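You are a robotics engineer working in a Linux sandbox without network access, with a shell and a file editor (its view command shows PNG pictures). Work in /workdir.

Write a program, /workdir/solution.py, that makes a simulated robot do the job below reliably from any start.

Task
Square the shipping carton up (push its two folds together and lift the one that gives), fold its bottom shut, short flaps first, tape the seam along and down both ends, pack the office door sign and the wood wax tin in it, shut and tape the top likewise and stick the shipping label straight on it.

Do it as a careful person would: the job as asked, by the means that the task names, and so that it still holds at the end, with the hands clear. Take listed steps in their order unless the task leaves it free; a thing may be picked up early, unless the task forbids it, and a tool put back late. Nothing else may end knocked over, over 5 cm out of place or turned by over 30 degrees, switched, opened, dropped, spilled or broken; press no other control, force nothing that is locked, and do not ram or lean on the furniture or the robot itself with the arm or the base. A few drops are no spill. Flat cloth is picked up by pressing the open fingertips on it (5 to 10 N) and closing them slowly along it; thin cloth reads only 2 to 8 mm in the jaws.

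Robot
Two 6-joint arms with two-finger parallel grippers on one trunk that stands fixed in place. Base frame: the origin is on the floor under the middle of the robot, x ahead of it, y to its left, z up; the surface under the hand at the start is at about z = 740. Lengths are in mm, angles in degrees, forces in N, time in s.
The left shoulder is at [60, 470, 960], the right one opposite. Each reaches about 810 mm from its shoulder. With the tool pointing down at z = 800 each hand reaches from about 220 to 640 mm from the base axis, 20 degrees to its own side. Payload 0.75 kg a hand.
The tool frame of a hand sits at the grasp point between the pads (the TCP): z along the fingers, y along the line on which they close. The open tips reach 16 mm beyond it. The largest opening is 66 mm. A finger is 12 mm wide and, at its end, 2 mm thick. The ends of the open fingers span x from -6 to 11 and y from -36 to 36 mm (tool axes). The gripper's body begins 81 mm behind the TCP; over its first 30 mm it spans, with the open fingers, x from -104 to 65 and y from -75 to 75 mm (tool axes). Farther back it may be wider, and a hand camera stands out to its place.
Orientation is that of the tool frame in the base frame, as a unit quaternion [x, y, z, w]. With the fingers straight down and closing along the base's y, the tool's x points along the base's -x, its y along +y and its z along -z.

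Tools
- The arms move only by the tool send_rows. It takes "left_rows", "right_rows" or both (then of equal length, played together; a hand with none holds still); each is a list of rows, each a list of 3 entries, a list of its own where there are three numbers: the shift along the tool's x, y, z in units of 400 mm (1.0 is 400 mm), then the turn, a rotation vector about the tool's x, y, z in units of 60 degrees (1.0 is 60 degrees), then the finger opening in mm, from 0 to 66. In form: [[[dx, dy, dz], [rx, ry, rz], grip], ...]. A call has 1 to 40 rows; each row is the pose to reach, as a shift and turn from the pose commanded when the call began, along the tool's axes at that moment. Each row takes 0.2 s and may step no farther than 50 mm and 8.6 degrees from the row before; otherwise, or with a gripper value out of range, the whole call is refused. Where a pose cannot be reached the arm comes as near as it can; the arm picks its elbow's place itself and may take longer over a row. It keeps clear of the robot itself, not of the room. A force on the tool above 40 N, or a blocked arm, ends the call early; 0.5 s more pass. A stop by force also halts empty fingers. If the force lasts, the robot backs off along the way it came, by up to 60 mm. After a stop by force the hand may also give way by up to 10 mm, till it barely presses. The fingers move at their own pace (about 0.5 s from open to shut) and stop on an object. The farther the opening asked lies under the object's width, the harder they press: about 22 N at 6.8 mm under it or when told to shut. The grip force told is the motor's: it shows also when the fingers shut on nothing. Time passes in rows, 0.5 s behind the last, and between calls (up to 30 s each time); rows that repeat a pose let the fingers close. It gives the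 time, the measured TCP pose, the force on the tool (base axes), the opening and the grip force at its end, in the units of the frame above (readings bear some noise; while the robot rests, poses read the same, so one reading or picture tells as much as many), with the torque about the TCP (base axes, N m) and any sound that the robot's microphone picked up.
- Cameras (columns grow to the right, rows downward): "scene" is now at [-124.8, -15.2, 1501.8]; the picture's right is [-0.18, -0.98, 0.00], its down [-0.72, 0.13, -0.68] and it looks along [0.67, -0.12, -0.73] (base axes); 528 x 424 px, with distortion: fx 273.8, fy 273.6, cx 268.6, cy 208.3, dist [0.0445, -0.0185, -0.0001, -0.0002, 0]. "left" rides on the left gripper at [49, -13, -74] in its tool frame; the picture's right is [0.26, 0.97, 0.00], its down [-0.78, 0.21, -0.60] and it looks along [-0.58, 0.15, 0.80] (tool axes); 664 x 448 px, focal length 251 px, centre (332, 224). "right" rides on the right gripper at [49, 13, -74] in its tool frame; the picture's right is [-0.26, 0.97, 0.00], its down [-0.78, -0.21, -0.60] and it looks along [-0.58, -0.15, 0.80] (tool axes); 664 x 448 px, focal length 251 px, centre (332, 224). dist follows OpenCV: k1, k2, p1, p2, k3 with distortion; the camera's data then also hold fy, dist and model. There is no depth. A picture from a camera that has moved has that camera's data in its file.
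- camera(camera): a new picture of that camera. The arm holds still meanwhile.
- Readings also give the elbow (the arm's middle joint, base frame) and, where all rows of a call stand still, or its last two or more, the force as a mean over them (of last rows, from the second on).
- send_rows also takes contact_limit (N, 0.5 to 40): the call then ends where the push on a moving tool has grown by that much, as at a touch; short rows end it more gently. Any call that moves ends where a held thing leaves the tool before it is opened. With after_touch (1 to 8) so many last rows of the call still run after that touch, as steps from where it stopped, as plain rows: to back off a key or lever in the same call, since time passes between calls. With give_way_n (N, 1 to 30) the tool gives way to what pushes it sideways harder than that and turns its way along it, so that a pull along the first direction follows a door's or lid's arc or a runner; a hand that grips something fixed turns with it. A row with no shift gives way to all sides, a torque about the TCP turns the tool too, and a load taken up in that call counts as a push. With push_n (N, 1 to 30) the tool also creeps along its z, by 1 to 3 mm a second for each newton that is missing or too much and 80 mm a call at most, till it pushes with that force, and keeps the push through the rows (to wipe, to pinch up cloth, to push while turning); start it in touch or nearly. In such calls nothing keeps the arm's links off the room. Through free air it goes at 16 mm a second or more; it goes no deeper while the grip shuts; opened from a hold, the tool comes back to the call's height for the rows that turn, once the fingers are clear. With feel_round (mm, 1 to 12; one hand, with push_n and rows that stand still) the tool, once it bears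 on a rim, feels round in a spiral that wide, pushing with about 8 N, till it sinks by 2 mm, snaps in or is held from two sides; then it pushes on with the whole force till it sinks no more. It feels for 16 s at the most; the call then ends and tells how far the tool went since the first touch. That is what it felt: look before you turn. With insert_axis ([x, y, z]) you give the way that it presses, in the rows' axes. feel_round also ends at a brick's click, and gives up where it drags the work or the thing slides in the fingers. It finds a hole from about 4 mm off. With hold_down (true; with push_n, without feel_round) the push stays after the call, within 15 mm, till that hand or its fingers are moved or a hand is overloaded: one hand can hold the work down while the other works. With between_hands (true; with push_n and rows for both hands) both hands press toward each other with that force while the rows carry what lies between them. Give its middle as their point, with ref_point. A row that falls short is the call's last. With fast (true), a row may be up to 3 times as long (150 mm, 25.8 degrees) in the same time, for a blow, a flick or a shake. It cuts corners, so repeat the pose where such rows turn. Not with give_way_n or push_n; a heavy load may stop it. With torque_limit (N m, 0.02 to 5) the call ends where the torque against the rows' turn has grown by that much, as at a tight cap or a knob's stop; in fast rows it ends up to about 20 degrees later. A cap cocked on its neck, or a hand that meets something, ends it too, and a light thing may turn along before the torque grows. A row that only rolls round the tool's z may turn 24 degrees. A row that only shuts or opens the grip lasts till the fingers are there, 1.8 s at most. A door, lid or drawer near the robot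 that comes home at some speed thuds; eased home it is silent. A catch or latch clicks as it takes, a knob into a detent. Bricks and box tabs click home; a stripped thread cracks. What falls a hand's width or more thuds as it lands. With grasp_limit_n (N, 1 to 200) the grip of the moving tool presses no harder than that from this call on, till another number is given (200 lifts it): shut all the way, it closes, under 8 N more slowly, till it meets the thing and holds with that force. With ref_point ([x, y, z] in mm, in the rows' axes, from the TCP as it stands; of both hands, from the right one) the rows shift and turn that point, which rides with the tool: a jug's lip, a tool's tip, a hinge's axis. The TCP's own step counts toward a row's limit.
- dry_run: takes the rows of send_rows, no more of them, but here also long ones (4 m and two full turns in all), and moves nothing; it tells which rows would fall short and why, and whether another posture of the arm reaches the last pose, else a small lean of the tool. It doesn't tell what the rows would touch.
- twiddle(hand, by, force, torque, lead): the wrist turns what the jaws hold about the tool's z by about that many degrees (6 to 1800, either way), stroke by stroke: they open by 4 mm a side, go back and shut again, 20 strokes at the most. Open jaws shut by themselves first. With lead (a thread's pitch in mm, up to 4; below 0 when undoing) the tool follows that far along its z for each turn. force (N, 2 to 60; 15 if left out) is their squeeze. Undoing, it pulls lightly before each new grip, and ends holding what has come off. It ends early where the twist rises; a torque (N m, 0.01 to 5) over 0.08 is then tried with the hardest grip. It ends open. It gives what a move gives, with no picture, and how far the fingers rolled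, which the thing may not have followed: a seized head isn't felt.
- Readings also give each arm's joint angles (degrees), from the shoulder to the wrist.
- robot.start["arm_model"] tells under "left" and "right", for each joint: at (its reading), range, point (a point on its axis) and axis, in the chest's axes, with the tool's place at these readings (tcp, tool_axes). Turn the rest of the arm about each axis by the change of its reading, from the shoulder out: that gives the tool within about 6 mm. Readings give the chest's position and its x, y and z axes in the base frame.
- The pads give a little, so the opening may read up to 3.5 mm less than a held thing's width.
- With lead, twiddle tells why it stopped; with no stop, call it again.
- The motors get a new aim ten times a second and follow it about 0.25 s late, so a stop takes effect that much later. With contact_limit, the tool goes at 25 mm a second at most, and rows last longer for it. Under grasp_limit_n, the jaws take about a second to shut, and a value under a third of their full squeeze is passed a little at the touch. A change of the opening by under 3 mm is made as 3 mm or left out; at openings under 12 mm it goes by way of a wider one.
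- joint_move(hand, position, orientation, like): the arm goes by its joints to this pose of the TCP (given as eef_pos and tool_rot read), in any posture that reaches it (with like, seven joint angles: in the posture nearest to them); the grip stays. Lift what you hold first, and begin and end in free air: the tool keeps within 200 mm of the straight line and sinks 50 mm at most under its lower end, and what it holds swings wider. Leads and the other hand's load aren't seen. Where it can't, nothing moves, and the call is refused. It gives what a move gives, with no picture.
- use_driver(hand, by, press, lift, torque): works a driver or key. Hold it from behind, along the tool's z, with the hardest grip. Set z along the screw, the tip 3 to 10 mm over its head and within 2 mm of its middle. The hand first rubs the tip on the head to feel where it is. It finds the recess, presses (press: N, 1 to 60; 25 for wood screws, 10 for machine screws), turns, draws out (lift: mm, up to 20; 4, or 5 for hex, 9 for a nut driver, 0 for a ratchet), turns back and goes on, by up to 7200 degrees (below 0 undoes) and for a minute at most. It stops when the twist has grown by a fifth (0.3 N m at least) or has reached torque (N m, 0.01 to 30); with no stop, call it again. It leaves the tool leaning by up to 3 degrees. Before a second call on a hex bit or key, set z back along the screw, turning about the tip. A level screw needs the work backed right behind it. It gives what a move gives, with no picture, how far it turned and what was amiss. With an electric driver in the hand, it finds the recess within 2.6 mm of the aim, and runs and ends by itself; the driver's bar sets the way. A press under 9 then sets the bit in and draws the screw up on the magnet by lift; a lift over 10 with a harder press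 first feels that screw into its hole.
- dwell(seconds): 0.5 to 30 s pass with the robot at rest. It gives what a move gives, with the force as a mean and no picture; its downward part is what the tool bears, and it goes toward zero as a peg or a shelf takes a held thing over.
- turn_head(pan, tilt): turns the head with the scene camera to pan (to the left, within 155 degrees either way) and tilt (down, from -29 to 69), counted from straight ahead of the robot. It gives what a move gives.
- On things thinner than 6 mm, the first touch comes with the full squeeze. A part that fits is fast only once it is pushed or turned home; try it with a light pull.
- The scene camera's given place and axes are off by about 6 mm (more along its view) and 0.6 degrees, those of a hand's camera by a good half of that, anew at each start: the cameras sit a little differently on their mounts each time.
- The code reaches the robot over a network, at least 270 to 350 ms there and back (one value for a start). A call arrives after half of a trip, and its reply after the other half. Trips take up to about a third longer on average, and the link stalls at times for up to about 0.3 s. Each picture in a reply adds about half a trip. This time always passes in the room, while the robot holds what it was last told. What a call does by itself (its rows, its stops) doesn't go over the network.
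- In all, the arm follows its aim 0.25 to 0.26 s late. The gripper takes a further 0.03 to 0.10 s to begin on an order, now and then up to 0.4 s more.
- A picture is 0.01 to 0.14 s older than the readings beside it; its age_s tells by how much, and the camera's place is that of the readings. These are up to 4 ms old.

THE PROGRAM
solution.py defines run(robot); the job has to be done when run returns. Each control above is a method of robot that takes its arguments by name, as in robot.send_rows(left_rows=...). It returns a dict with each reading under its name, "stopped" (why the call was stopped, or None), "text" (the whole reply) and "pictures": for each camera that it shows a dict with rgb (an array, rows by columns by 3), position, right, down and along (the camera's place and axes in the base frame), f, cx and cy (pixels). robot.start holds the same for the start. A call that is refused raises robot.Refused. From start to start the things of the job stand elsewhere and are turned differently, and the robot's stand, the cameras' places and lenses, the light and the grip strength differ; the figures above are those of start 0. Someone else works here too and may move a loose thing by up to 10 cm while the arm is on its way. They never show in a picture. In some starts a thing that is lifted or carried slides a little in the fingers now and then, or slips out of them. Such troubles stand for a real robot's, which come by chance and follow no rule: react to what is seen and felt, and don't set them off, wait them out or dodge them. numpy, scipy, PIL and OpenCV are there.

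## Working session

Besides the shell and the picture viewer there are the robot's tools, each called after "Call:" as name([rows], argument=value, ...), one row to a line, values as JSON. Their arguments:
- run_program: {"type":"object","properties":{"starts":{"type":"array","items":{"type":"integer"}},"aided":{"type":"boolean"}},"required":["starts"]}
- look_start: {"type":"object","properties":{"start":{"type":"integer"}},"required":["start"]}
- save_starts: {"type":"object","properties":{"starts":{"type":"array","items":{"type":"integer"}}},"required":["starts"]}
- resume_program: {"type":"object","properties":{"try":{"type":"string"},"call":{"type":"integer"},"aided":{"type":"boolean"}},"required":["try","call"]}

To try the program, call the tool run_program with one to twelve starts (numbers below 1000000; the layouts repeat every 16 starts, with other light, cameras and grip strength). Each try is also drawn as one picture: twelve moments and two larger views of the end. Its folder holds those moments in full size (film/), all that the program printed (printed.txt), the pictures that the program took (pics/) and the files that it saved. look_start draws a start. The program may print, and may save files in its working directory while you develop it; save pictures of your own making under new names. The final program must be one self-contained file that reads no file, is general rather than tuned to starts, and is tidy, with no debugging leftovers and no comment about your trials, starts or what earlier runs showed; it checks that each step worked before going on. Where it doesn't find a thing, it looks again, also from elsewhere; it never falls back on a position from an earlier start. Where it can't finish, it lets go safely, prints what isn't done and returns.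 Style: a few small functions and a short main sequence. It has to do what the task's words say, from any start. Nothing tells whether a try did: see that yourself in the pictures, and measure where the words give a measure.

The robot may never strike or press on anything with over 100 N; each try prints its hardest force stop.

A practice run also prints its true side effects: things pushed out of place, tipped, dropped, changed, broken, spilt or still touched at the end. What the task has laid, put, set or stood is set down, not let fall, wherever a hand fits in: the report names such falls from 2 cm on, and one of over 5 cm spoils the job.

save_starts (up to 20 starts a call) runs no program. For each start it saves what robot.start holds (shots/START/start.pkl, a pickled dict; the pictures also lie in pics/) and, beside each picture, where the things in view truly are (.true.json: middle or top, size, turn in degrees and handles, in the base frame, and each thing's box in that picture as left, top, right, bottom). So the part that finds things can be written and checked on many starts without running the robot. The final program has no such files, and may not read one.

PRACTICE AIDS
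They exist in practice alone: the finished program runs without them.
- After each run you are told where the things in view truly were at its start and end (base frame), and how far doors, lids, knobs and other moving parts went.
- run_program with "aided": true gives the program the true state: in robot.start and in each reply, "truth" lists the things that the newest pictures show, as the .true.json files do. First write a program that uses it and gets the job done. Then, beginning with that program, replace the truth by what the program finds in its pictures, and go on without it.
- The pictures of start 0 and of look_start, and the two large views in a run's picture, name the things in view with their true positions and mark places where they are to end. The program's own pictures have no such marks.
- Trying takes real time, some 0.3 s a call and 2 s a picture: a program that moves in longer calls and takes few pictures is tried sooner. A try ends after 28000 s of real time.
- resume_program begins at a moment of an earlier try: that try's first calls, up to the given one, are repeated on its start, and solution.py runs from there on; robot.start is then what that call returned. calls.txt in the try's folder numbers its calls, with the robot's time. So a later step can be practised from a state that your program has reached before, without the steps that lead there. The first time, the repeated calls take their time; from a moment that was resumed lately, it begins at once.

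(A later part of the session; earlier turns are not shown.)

View /tmp/m.png

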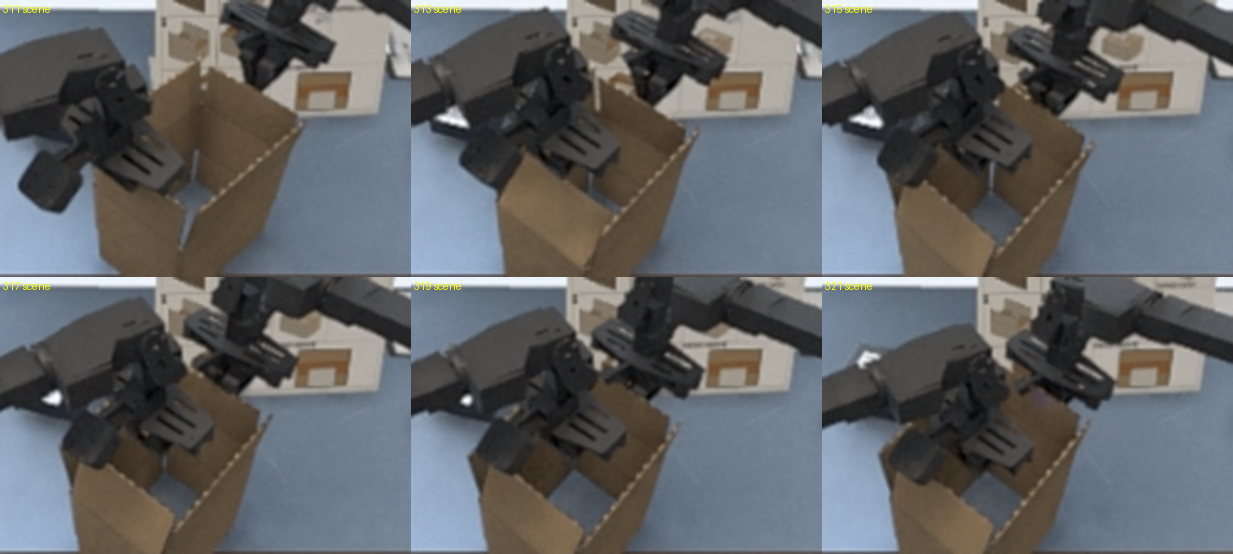

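```bash
cd /workdir/dev; wc -l *.py; cat job.py
```

```text
   188 bench.py
    23 c1.py
    26 c2.py
    22 c3.py
    22 c4.py
    26 c5.py
    24 c6.py
    23 c7.py
    60 cal.py
    32 cal2.py
   185 core.py
   125 dbg.py
    49 e.py
    17 e1.py
    20 e2.py
    20 e3.py
    16 e4.py
    33 e5.py
    20 e6.py
    13 e7.py
    18 e8.py
    69 fake.py
    15 fr.py
    25 fr2.py
    13 fr3.py
    10 fr4.py
    26 fr5.py
    19 g1.py
   638 job.py
    28 lay.py
    13 ld.py
    38 lib0.py
   135 lib1.py
    18 m1.py
     9 m2.py
    17 m3.py
    12 mk.py
    13 mont.py
   221 motion.py
     3 off.py
    22 ov.py
    23 show.py
     8 sub.py
    15 t1.py
    11 t2.py
    12 t3.py
   287 vision.py
    23 vt.py
  2685 total


# ---------------------------------------------------------------- the sign and the tin

def grasp_place(bench, thing, place):
    """The thing's place, turned the way the left hand best takes it."""
    away = heading(place.o - SHOULDER['left'])
    if thing is bench.sign:
        return Pose(*place.o[:2], away + wrap(place.yaw - away, 180))
    return max((Pose(*place.o[:2], away + turn) for turn in range(-75, 76, 15)), key=lambda p: min(grasp_ease(p), 10) / 2
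               + min(p.gap(bench.obstacles(thing), -15, 15, -45, 45), 15) - abs(p.yaw - away) / 30)


def pick_up(bot, bench, thing):
    def grasp(place, back, z):
        place = grasp_place(bench, thing, place)
        return reaching('left', place(-back, 0, z), grasp_axes(place), 66, 0)

    place = thing.place = grasp_place(bench, thing, bench.close_in(thing, lambda place: grasp(place, 35, 125)))
    thing.axes = rot(Z, -place.yaw) @ grasp(place, 0, 21)[1]
    bot.move(left=thing.carried(place, 34))
    bot.settle('left')
    bot.move(left=thing.carried(place, 0), step=10)
    thing.take(bot)
    bot.move(left=thing.carried(place, 60), step=15)


def set_down(bot, thing, place):
    bot.move(left=thing.carried(place, 24), step=20)
    bot.settle('left', tolerance=3, tries=1)
    bot.move(left=thing.carried(place, -3), step=6)
    thing.let_go(bot, 66)
    thing.place = place
    bot.move(left=thing.carried(place, 105))


def make_room(bot, bench):
    """Moves the sign and the tin aside, out of the room that the work on the carton takes."""
    for thing in sorted((bench.sign, bench.tin), key=lambda thing: -bench.find(thing).o[1]):
        if thing.outline()[:, 1].min() < 245:
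            spot = bench.free_spot(thing)
            pick_up(bot, bench, thing)
            way = np.linspace(thing.place.o, spot.o, 12)
            height = 60 if bench.label.place.gap(way, *bench.label.bounds) > 90 else 120
            bot.move(left=[thing.carried(thing.place, height), thing.carried(spot, height)], step=25)
            set_down(bot, thing, spot)
            check(bench.find(thing).near(spot, 30, 91), 'the %s is not where it was put' % thing.name)


def pack(bot, bench, thing, side):
    """Sets a thing down in the carton, on that side of its middle line."""
    box = bench.carton((upright, SPREAD))
    bench.find(thing)
    pick_up(bot, bench, thing)

    def at(v, z, tilt):
        return box(3, v * side, z), rot(box.u, tilt * side) @ rot(Z, box.yaw) @ thing.axes

    bot.move(left=thing.carried(thing.place, 225))
    bench.hover(left=at(0, 140, 0))
    bot.move(left=at(0, 20, 0))
    bot.settle('left', tolerance=3, tries=2)
    bot.move(left=[at(14, -15, 8), at(31, -45, 16), at(31, -77, 16)], step=7, turn=3)
    check(box.local(bot.left.pose[0])[2] < -58, 'the %s does not go down into the carton' % thing.name)
    thing.let_go(bot, thing.width + 9)
    bot.move(left=[at(24, -35, 16), at(0, 20, 0), at(0, 140, 0)], step=12, turn=4)
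    thing.place = None
    bot.view('left')


# ---------------------------------------------------------------- opening the carton

def opening_axes(flat):
    return {hand: rot(flat.v, 33 * MIRROR[hand]) @ frame(-Z, -flat.u) for hand in HANDS}


def opening_room(flat, things, edge):
    """The least clearance that opening the carton has where it lies."""
    axes = opening_axes(flat)
    reach = [spare_reach(h, flat(u, -25, z) - TIP * axes[h][:, 2], axes[h])
             for h, u, z in (('left', -128, 0), ('right', 284, 0), ('right', -20, 75))]
    return min(flat.gap(things, -215, 260, -127, 127), flat.gap(things, -260, -128, -90, 80),
               flat.gap(things, 260, 410, -100, 0), min(flat(-215, -127)[0], flat(260, -127)[0]) - PLATE + 15,
               min(flat(-140, -35)[0], flat(290, -35)[0]) - edge - 5, flat(-40)[1] + 175, *reach)


def opening_place(flat, things, edge):
    """A place near the flat carton's own with room to open it."""
    def merit(place):
        sweep = flat.toward(place, .5).gap(things, -110, 260, -127, 127)
        return min(opening_room(place, things, edge), 35) + min(sweep, 0) - norm(place(75) - flat(75)) / 40 \
            - abs(place.yaw - flat.yaw) / 8

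    return max((Pose(x, y, yaw) for x in range(310, int(edge) + 140, 10) for y in range(-260, 30, 10)
                for yaw in range(-105, -69, 5)), key=merit)


def drag(bot, bench, goal):
    """Slides the flat carton under the open fingertips. It only turns on the way, so a short way takes a detour."""
    flat = bench.box
    detour = X * np.clip(2 * abs(goal.yaw - flat.yaw) - norm(goal(75) - flat(75)) / 2, 0, 40)
    places = [flat.toward(goal, t) for t in np.linspace(0, 1, 9)]
    points = [place(75) + detour * (1 - abs(k - 4) / 4) for k, place in enumerate(places)]

    def at(k, z, pull=0):
        force = unit(points[k] - points[k - 1] + Z) * pull
        return reaching('right', points[k] + Z * z, frame(-Z, -places[k].u), 66, force=force)

    bench.hover(right=at(0, 110))
    bot.move(right=at(0, 35), step=15)
    bot.settle('right', tolerance=3, tries=2)
    bot.move(right=at(0, 16), step=10)
    bot.move(right=(None,), hold=7, push_n=19)
    bot.move(right=[at(k, 16, 9) for k in range(1, 9)] + [at(8, 16)], step=12, turn=3, hold=2, push_n=19)
    bot.move(right=[at(8, 30), at(8, 90)], step=15)
    bench.box = goal


def press_down(bot, hand, force, path):
    """Follows a path while the hand bears down with that force."""
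    bot.push_on(**{hand: path}, step=5, hold=1, push_n=force, insert_axis=list(bot.arms[hand].sent[1].T @ -Z))


def square_up(bot, bench):
    """Pushes the folds together, lifts the right one and bends the tube past square, since it springs back.

    With its rear finger on the table, the right hand meets the fold between its two layers, where it gives best.
    """
    flat, right = bench.box, bot.right
    u, axes = flat.u, opening_axes(flat)

    def stop(at, z, lean=0):
        return reaching('left', flat(at, -25, z), rot(flat.v, -lean) @ axes['left'], 0)

    def fold(tip, push=0):
        return reaching('right', tip, axes['right'], 14, force=-u * push)

    def arc(angles, push, radius=150):
        return [fold(hinge + u * (radius * cos(a) - 4) + Z * radius * sin(a), push) for a in angles]

    bench.hover(left=stop(-126, 90), right=fold(flat(282, -25, 90)))
    bot.move(left=stop(-126, 20), right=fold(flat(282, -25, 24)))
    bot.settle(*HANDS, tolerance=2.5, tries=2)
    press_down(bot, 'left', 5, [stop(-126, 2)] * 5 + [stop(-108, 2)])
    press_down(bot, 'right', 3, [fold(flat(282, -25, 6))] * 5 + [fold(flat(264, -25, 6), push) for push in (0, 18)])
    hinge = V(*(right.tip - u * 150)[:2], TABLE + 4)
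    bot.push_on(right=arc([12], 17), step=3)
    bot.push_on(right=arc([15], 15) + arc([20], 13) + arc([25], 10), step=6)
    bot.push_on(left=stop(-110, 5, 12), right=arc((35, 45, 55, 65), 6), step=8)
    bot.push_on(right=arc((75, 82, 89), 2, 148), step=6)
    press_down(bot, 'right', 12, [(None,)] * 6)
    bot.push_on(left=[stop(-130, 14, 12), stop(-180, 70, 12), stop(-310, 230, 12)], step=12)
    bot.push_on(right=arc(range(93, 130, 3), 2, 147), step=8, hold=8)
    bot.push_on(right=arc(range(120, 84, -5), 0), step=10)
    bot.push_on(right=(right.aim[0] - right.aim[1][:, 2] * 40, None, 24), step=6)
    bot.push_on(right=(right.aim[0] + Z * 60,))


def stand_up(bot, bench):
    """Pinches the upper long flap at the near end and lets the carton hang from it, that end up."""
    shift, rise = 75 * cos(bench.state[0]), 75 * sin(bench.state[0])
    tube, goal = Pose(*bench.box(shift)[:2], bench.box.yaw), bench.site

    def path(flip, spin):
        def at(t, up=0, back=0, grip=0):
            axes = rot(Z, tube.yaw + spin * t) @ rot(X, -90 * min(1, t / .65))
            centre = tube.toward(goal, t)(0, 0, np.interp(t, (0, .2, .55, .8, 1), (rise + 2, 150, 172, 150, 140)))
            p = centre + axes @ (V(shift, -50, rise) + rot(X, -np.interp(t, (0, .1), (8, 15))) @ V(0, -66, 0))
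            z = axes @ rot(X, -np.interp(t, (0, .2), (25, 15))) @ Y
            return p + Z * up - z * back, frame(z, np.cross(axes[:, 0], z) * flip), grip

        return [at(0, 70, 70, 60), at(0, -4, 50, 60), at(0, -4, 0, 60), at(0, 4)] + [at(t / 15) for t in range(1, 16)]

    turn = wrap(goal.yaw - tube.yaw, 180)
    ways = [(hand, path(flip, turn + more)) for hand in HANDS for flip in (1, -1) for more in (0, -180, 180)]
    ways.sort(key=lambda option: -ease(*option))
    hand, way = next((option for option in ways[:4] if bot.can_follow(*option)), ways[0])
    arm = bot.arms[hand]
    bench.hover(**{hand: way[0]})
    bot.move(**{hand: way[1]})
    bot.settle(hand, tolerance=3, tries=2)
    bot.move(**{hand: way[2]}, step=12)
    bot.move(**{hand: way[3]}, hold=3)
    check(arm.width > 1.5, 'the flap was missed')
    bot.move(**{hand: way[4:]}, step=20, turn=5)
    p, R = arm.aim
    plumb = rot(np.cross(R[:, 2], -Z), 12) @ R
    bot.move(**{hand: (p - Z * (14 - arm.miss()[2]) + (R - plumb)[:, 2] * 66, plumb)}, step=4, turn=2)
    bot.grip(**{hand: 40})
    bot.move(**{hand: (arm.aim[0] + Z * 70,)})
    bench.box = goal


def erect(bot, bench):
    """Opens the flat carton and stands it on its top flaps."""
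    for patience in range(8):
        flat = bench.carton(*LYING, *ERECT)
        if bench.shape is inverted:
            return
        if bench.state[0] > 30:
            stand_up(bot, bench)
            continue
        things = bench.obstacles()
        goal, room = opening_place(flat, things, bench.edge), opening_room(flat, things, bench.edge)
        if room < min(15, opening_room(goal, things, bench.edge) - 14) - 5 * patience:
            drag(bot, bench, goal)
        else:
            square_up(bot, bench)
    raise Trouble('the carton does not stand up')


# ---------------------------------------------------------------- moving the carton

def carry(bot, bench, goal, bends=()):
    """Takes the open carton to the goal by its short flaps, and there shears it through these angles."""
    box, shear, goal = bench.box, bench.state[0], goal.at(bench.box.o[2])

    def at(hand, flip, place, angle, z, grip=0):
        wall = bearing(place.yaw + angle) * MIRROR[hand]
        return reaching(hand, place(111 * MIRROR[hand], 0, z) - wall * 45, frame(-Z, np.cross(wall, Z) * flip), grip, 0)

    lifted = [(box.toward(goal, t), shear + (90 - shear) * t, 60) for t in (0, .25, .5, .75, 1)]
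    lifted += [(goal, angle, 57) for angle in bends]
    flips = {h: max((1, -1), key=lambda flip: ease(h, [at(h, flip, *s) for s in lifted])) for h in HANDS}

    def both(*station):
        return {h: at(h, flips[h], *station) for h in HANDS}

    bench.hover(**both(box, shear, 120, 56))
    bot.move(**both(box, shear, 46, 56))
    bot.settle(*HANDS, tolerance=4, tries=1)
    bot.grip(left=0, right=0, hold=3)
    check(min(bot.left.width, bot.right.width) > 1.5, 'a short flap was missed')
    bot.move(**together(*[both(*station) for station in lifted]), step=10, turn=4)
    bot.move(**both(goal, 90, 42), step=5)
    bot.grip(left=40, right=40)
    bot.move(**both(goal, 90, 125, 40))
    bench.box = goal


def set_on_site(bot, bench, *states):
    """Brings the open carton to where its flaps are folded, and bends it square there."""
    for _ in range(4):
        box = bench.carton(*states)
        box = bench.box = Pose(*box.o[:2], bench.site.yaw - 25 + wrap(box.yaw - bench.site.yaw + 25, 180), box.o[2])
        square = bench.state[0] > 80
        if square and box.near(bench.site, 22, 7):
            return
        carry(bot, bench, bench.site, () if square else [*range(100, 161, 10), *[160] * 12, *range(150, 89, -10)])
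    raise Trouble('the carton does not stand square in its place')


def clamp(place, roll, lean, gap, squeeze=0):
    """Both hands' poses with the open fingertips at the carton's end walls, rolled about its length."""
    poses = {}
    for hand in HANDS:
        out, y = place.u * MIRROR[hand], rot(place.u, roll) @ place.v * MIRROR[hand]
        z, tip = -out * cos(lean) - Z * sin(lean), place.o + out * (114 + gap)
        R = frame(z - y * (y @ z), y)
        poses[hand] = *loaded(hand, tip - TIP * R[:, 2], R, (-out * squeeze, tip)), 66
    return poses


def swivel(bot, bench, goal):
    """Slides and turns the shut carton on the table between the fingertips."""
    start = bench.box.raised(-40)
    goal = goal.at(start.o[2])
    bench.hover(**clamp(start.raised(100), 180, 70, 35))
    bot.move(**clamp(start, 180, 56, 24))
    bot.settle(*HANDS, tolerance=4, tries=2)
    bot.move(**together(*[clamp(start.toward(goal, t / 6), 180, 56, 4) for t in range(7)]), step=10, turn=3)
    bot.move(**together(clamp(goal, 180, 56, 30), clamp(goal.raised(100), 180, 56, 70)), step=15)


def roll_over(bot, bench, goal):
    """Takes the carton between both hands and sets it on its taped bottom. The tips only hold square to a wall."""
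    start, high, goal = bench.box.raised(-70), goal.at(TABLE + 175), goal.at(TABLE + 70)
    bench.hover(**clamp(start.raised(90), -25, 20, 60))
    bot.move(**clamp(start.raised(8), -25, 7, 20))
    bot.settle(*HANDS, tolerance=3, tries=2)
    bot.move(**together(clamp(start, -25, 7, 0), clamp(start, -25, 7, 0, 11)), step=6, hold=1)
    bot.move(**together(clamp(start.raised(40), -25, 7, 0, 11), clamp(high, -25, 7, 0, 11)), step=15, turn=4)
    bot.move(**together(*[clamp(high, roll, 7, 0, 11) for roll in range(-15, 156, 10)]), turn=5)
    bot.move(**clamp(goal.raised(25), 155, 7, 0, 11), step=15)
    bot.move(**clamp(goal.raised(-14), 155, 7, 0, 11), step=4)
    bot.move(**together(clamp(goal, 155, 7, 0), clamp(goal.raised(8), 155, 7, 25)), step=8)
    bot.move(**clamp(goal.raised(180), 155, 30, 70))


def turn_over(bot, bench):
    x = max(320, bench.edge + 70)
    goal = Pose(x, max(.7 * x - 275, bench.gun.outline()[:, 1].max() + 320), -90, TOPS[inverted])
    for _ in range(6):
        box = bench.carton((inverted, SHUT), (upright, OPEN))
        if bench.shape is upright:
            return
        if box.near(goal, 30, 10):
            roll_over(bot, bench, goal)
        else:
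            swivel(bot, bench, goal)
            bench.box = goal
    raise Trouble('the carton does not turn over')


# ---------------------------------------------------------------- the flaps

def leaning(box, hand, lean):
    """Tool axes that lean back along the carton toward the hand's side, closing across it, camera up."""
    return frame(-Z * cos(lean) - box.u * MIRROR[hand] * sin(lean), box.v * MIRROR[hand])


def on_long_flaps(box, angle, side, radius=58, push=0):
    """Both hands' shut fingertips on the outside (side 1) or inside (-1) of the long flaps, folded in by that angle."""
    v, z = 75 - radius * sin(angle) + 6 * side * cos(angle), radius * cos(angle) + 5 * side * sin(angle)
    lean, apart = np.interp(v, (20, 35, 65), (42, 35, 25)) + max(z - 55, 0) / 4, np.interp(v, (20, 35, 65), (12, 0, -10))
    inward, down = box.v * cos(min(angle, 90)), -Z * sin(min(angle, 90))
    return {h: reaching(h, box(apart * MIRROR[h], -v * MIRROR[h], z - 4), leaning(box, h, lean), 0,
                        force=(inward * MIRROR[h] + down) * push * side) for h in HANDS}


def spread_flaps(bot, bench, shape):
    """Bends the long flaps outward, so that a hand fits in between."""
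    box = bench.carton((shape, OPEN), (shape, SPREAD))
    bench.hover(**on_long_flaps(box, 8, -1, 140))
    bot.move(**on_long_flaps(box, 18, -1, 55))
    bot.settle(*HANDS, tolerance=4, tries=1)
    bot.move(**together(*[on_long_flaps(box, a, -1, 55, 3) for a in (-5, -20, -32)]), step=8, hold=8)
    bot.move(**together(*[on_long_flaps(box, a, -1, r) for a, r in ((-10, 58), (5, 80), (0, 170))]), step=15)


def fold_short_flaps(bot, bench):
    """Holds both short flaps far past level for a while, so that they spring back no higher than level."""
    box = bench.box

    def at(u, z, lean=0, push=0):
        return {h: reaching(h, box(u * MIRROR[h], 0, z - 8), leaning(box, h, lean), 0, force=-box.u * MIRROR[h] * push)
                for h in HANDS}

    arc = [(112 - 56 * sin(a) + 7 * cos(a), 56 * cos(a) + 4 * sin(a), 12 - a / 7, push)
           for a, push in ((0, 2), (30, 5), (45, 4), (60, 2))]
    bench.hover(**at(146, 130, 12))
    bot.move(**at(146, 58, 12))
    bot.settle(*HANDS, tolerance=4, tries=1)
    for p in arc + [(65, 17, 1, 1), (72, -10), (76, -30), (83, -43, -3, -4)]:
        bot.move(**at(*p), step=8); bot.view('scene')
    1/0
    bot.call('dwell', seconds=9)
    P_('   depth', [box.local(arm.tip) for arm in bot.arms.values()])
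    bot.move(**together(at(78, -30), at(80, 60), at(100, 140, 12)), step=20)


def shut_long_flaps(bot, bench):
    """Folds both long flaps down and leaves the left hand pressing on both, astride the seam."""
    box = bench.box
    bench.hover(**on_long_flaps(box, -20, 1, 135))
    bot.move(**together(on_long_flaps(box, -35, 1, 105), on_long_flaps(box, -46, 1, 70)))
    bot.settle(*HANDS, tolerance=4, tries=1)
    folding = (-20, 2), (0, 4), (20, 6), (40, 6), (60, 6), (80, 4), (102, 0)
    bot.move(**together(*[on_long_flaps(box, a, 1, push=push) for a, push in folding]), step=7, hold=2)
    R = leaning(box, 'left', 38)
    bot.move(left=[reaching('left', box(-42, 20, 6), R), reaching('left', box(-55, 0, 6), R, 44)], step=6, hold=1)
    bot.settle('left', tolerance=3, tries=2)
    bot.move(left=reaching('left', box(-55, 0, -3), R, force=-Z * 14), step=6)
    bot.move(right=reaching('right', box(90, -30, 120), leaning(box, 'right', 38)))
    bot.rest('right')


# ---------------------------------------------------------------- the tape gun

ROLLER = V(141.5, -50.5, 0)


def gun_grip(x):
    """The tool's axes and point in the gun's frame, from the gun's pitch, three shifts, twist and roll in the jaws."""
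    return turn_by((x[5], 0, x[4])).T @ rot(Y, -x[0]) @ frame(-Z, -Y), V(x[1], x[3] - 17, x[2])


def gun_pose(origin, axes, grip):
    """The tool's pose that puts the held gun's frame there."""
    R, p = gun_grip(grip)
    return origin + axes @ p, axes @ R


def sight_grip(bot, bench):
    """Sees how the gun lies in the jaws, since it droops and may slide."""
    p, R = bot.right.pose

    def held(parts):
        return lambda x: [p + (part - gun_grip(x)[1]) @ gun_grip(x)[0] @ R.T for part in parts]

    grip, _ = bot.view('right').fit('red', held(GUN_RED), bench.grip, (12, 8, 8, 1.5, 5, 2), (60, 40, 25, 12, 6, 3))
    bench.grip, count = bot.view('scene').fit('gun', held(GUN_BODY), grip, (3, 3, 3, 3, 2, 2), (5, 3, 2, 2))
    check(count > 20, 'the tape gun is not to be seen in the hand')


def take_gun(bot, bench):
    def at(place, z):
        return *gun_pose(place(0, 0, 29 + z), rot(Z, place.yaw), (33, -43.4, -6, 0, 0, 0)), 60

    gun = bench.gun
    bench.find(gun, bot.view('scene'))
    place = bench.close_in(gun, lambda place: at(place, 110))
    bot.move(right=at(place, 38))
    bot.settle('right')
    bot.move(right=at(place, 0), step=10)
    gun.take(bot)
    gun.home, bench.grip = gun.home or place, V(40, -43.4, -2, 0, 0, 0)
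    bot.move(right=[at(place, 60)[:2], at(place, 280)[:2]], step=15)


def return_gun(bot, bench):
    def at(z):
        return gun_pose(bench.gun.home(0, 0, 29 + z), rot(Z, bench.gun.home.yaw), bench.grip)

    bot.fly(right=at(280))
    bot.move(right=at(90), step=20)
    sight_grip(bot, bench)
    bot.move(right=at(30), step=10)
    bot.settle('right', tolerance=4, tries=2)
    bot.move(right=at(-4), step=5, hold=1)
    bench.gun.let_go(bot, 60)
    bench.gun.place = bench.gun.home
    bot.move(right=(bot.right.aim[0] + Z * 130,))


class Taper:
    """Leads the gun's roller along the carton's seam."""

    def __init__(self, bot, bench):
        self.bot, self.bench, self.bias = bot, bench, np.zeros(3)

    def pose(self, u, z, slope, along=0, up=0):
        """The tool's pose with the roller at (u, z), pushing with (along, up), and the gun rising at that slope."""
        box = self.bench.box
        x, y = box.u * cos(slope) - Z * sin(slope), box.u * sin(slope) + Z * cos(slope)
        axes, roller = np.column_stack([x, y, np.cross(x, y)]), box(u, 0, z)
        p, R = gun_pose(roller - axes @ ROLLER, axes, self.bench.grip)
        p, R = loaded('right', p, R, (box.u * along + Z * up, roller), (Z * 5, p + (roller - p) * .42))
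        return p + box(*self.bias) - box.o, R

    def roller(self):
        (p, R), (axes, point) = self.bot.right.pose, gun_grip(self.bench.grip)
        return self.bench.box.local(p + R @ axes.T @ (ROLLER - point))

    def go(self, u, z, *how, fix=(0, .7, 0), step=6, turn=3, hold=0):
        """Moves on, and takes that share of the roller's miss out of the later moves."""
        self.bot.push_on(right=self.pose(u, z, *how), step=step, turn=turn, hold=hold)
        check(self.bench.gun.still_held(self.bot), 'the tape gun has slipped from the hand')
        self.bias -= (self.roller() - V(u, 0, z)) * V(*fix)
        return self.roller()


def hold_aside(bot, box):
    """Moves the left hand off the seam, to hold the carton down by the far flap."""
    R, p = frame(-Z + bearing(box.yaw - 65), -bearing(box.yaw + 25)), bot.left.pose[0]
    bot.move(left=[(p + Z * 40,), (p + Z * 60 - box.u * 40 + box.v * 100,)], step=20)
    bot.fly(left=reaching('left', box(0, 62, 50), R, 0))
    bot.move(left=reaching('left', box(0, 54, 14), R))
    bot.settle('left', tolerance=3, tries=1)
    bot.move(left=reaching('left', box(0, 54, -3), R, force=-Z * 14), step=6)


def lay_tape(bot, bench, push=7):
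    """Rolls the tape up the far end wall, along the seam and down the near end wall, where it is cut."""
    gun = Taper(bot, bench)
    bot.fly(right=gun.pose(200, 60, 100))
    sight_grip(bot, bench)
    gun.go(155, -38, 135, fix=(.5, .8, .8), step=20, turn=6)
    gun.go(122, -38, 135, -push, fix=(0, .7, .5), hold=1)
    wall = gun.go(122, -4, 130, -push)[0]
    for z in range(14, 60, 8):
        if gun.go(120, z, 118, -push)[0] < wall - 8:
            break
    gun.bias[2] *= .5
    gun.go(104, 12, 100, 0, -push)
    gun.go(40, 12, 80, 0, -push)
    hold_aside(bot, bench.box)
    gun.go(-40, 12, 70, 0, -push)
    top = gun.go(-100, 12, 55, 0, -push)[2]
    for u in range(-118, -165, -8):
        if gun.go(u, 12, 42, 0, -push)[2] < top - 9:
            break
    gun.go(-122, -2, 30, push)
    gun.go(-122, -55, 28, push)
    bot.move(right=[gun.pose(*s) for s in ((-150, -55, 28), (-175, -45, 40), (-170, 10, 55), (-120, 70, 70))], step=15)
    bot.move(left=(bot.left.pose[0] + Z * 90,))


def seal(bot, bench, shape):
    """Folds the carton's upper end shut, short flaps first, and tapes it."""
    states = [(shape, state) for state in (OPEN, SPREAD, FOLDED, AJAR, SHUT)]
    bench.carton(*states)
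    if bench.state[1] < 25:
        if max(bench.state[1], bench.state[3]) > -5:
            spread_flaps(bot, bench, shape)
            bench.carton((shape, SPREAD))
        fold_short_flaps(bot, bench)
        bench.carton((shape, FOLDED))
    shut_long_flaps(bot, bench)
    bench.carton((shape, SHUT), clear=False)
    take_gun(bot, bench)
    lay_tape(bot, bench)
    return_gun(bot, bench)
    bench.carton(*states)
    check(min(bench.state[1], bench.state[3]) > 70, 'the tape does not hold the flaps')
    look(bot,'right',bench.box(270,0,90),bench.box(110,0,-40))


# ---------------------------------------------------------------- the label

def label_grasp(label, style, back=0, up=0, pitch=20):
    """The left hand's pose at a label's near end: the fingers nearly level, askew by the style's angle, either way up."""
    askew, flip = style
    way = bearing(label.yaw + askew)
    return reaching('left', label(-43, -.47 * askew, up) - way * back, rot(label.v, pitch) @ frame(way, Z * flip))[:2]


def take_label(bot, bench, spot):
    label = bench.find(bench.label).raised(75)

    def merit(style):
        poses = [label_grasp(place, style, *how) for place in (label, spot) for how in ((45, 90), (40, 0), (0, 0))]
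        return min(ease('left', poses), 12) - abs(style[0]) / 10

    style = max(((askew, flip) for askew in range(-45, 46, 15) for flip in (-1, 1)), key=merit)
    P_(style, merit(style))
    bot.fly(left=(*label_grasp(label, style, 45, 90), 30))
    bot.move(left=label_grasp(label, style, 40))
    bot.settle('left')
    bot.view('left')
    bot.move(left=label_grasp(label, style), step=8)
    bot.settle('left', tries=2)
    bot.grip(left=0, hold=3)
    bench.label.held = True
    bot.move(left=[label_grasp(label, style, back, up) for back, up in ((0, 15), (5, 40), (30, 90), (30, 150))], step=6)
    bot.view('left'); bot.view('scene')
    return style


def stick_label(bot, bench):
    """Lays the label's far end on the carton, presses it on, lets go of the near end and presses that on too."""
    box = bench.carton((upright, SHUT))
    spot = Pose(*box(-8, 32)[:2], box.yaw, box.o[2])
    style = take_label(bot, bench, spot)

    def held(up, pitch, back=0):
        sag = 100 - np.sqrt(100 ** 2 - min(up, 60) ** 2)
        return label_grasp(Pose(*spot(sag)[:2], spot.yaw, spot.o[2]), style, back, up, pitch)

    def tap(u):
        R = leaning(box, 'right', 10)
        bot.move(right=reaching('right', spot(u, 0, 22), R))
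        bot.move(right=reaching('right', spot(u), R, force=-Z * 7), step=6, hold=1)
        bot.move(right=reaching('right', spot(u, 0, 22), R), step=10)

    bench.hover(left=held(130, 15))
    bot.move(left=held(75, 15))
    bot.settle('left')
    bot.view('scene'); bot.view('left')
    bot.move(left=[held(45, 15), held(25, 20), held(5, 26)], step=6)
    bot.view('scene'); bot.view('left')
    bot.fly(right=reaching('right', spot(45, 0, 80), leaning(box, 'right', 10), 0))
    for u in (45, 15, -15):
        tap(u)
    bot.grip(left=12)
    bench.label.held = False
    bot.move(left=[held(8, 26, 30), held(70, 26, 80)], step=8)
    tap(-45)
    bot.move(right=(bot.right.aim[0] + Z * 80,))
    bench.carton((upright, SHUT))


# ---------------------------------------------------------------- the job

TRIES = 4


def back_off(bot, bench, hand):
    """Lets go of the carton, and takes the hand up and out of the work."""
    arm = bot.arms[hand]
    if not any(thing.hand == hand and thing.still_held(bot) for thing in bench.things):
        bot.push_on(**{hand: (None, None, max(arm.grip, 30))}, hold=2)
    p, R = arm.aim
    p = p - R[:, 2] * 30
    bot.push_on(**{hand: [(p + Z * 10,), reaching(hand, V(*p[:2], max(p[2], 1030)), R, ahead=0)]}, step=15)


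def withdraw(bot, bench):
    """Gets both hands clear, and sets down what they hold."""
    try:
        for hand in HANDS:
            back_off(bot, bench, hand)
        if bench.gun.held:
            return_gun(bot, bench)
        for thing in bench.sign, bench.tin:
            if thing.held:
                bot.fly(left=thing.carried(thing.place, 260))
                set_down(bot, thing, thing.place)
        bot.rest()
    except Trouble as trouble:
        print('On the way out:', trouble)


def persist(bot, bench, step, *args):
    """Tries a step a few times, each time from a fresh look. True if it worked."""
    for _ in range(TRIES):
        try:
            step(bot, bench, *args)
            return True
        except Trouble as trouble:
            print('Trouble:', trouble)
            withdraw(bot, bench)
    return False


def plan(bench):
    return [('calibrate the arms and cameras', calibrate),
            ('find the things', survey),
            ('make room', make_room),
            ('open the carton', erect),
            ('square it up', set_on_site, *ERECT),
            ('shut and tape the bottom', seal, inverted),
            ('turn the carton over', turn_over),
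            ('spread its top flaps', spread_flaps, upright),
            ('pack the door sign', pack, bench.sign, 1),
            ('pack the wax tin', pack, bench.tin, -1),
            ('bring the carton back', set_on_site, (upright, SPREAD)),
            ('shut and tape the top', seal, upright),
            ('stick the label on', stick_label)]


def run(robot):
    bot = Bot(robot)
    bench = Bench(bot)
    steps = plan(bench)
    while steps and persist(bot, bench, *steps[0][1:]):
        steps.pop(0)
    print('Not done: ' + ', '.join(step[0] for step in steps) if steps else 'Done.')
```

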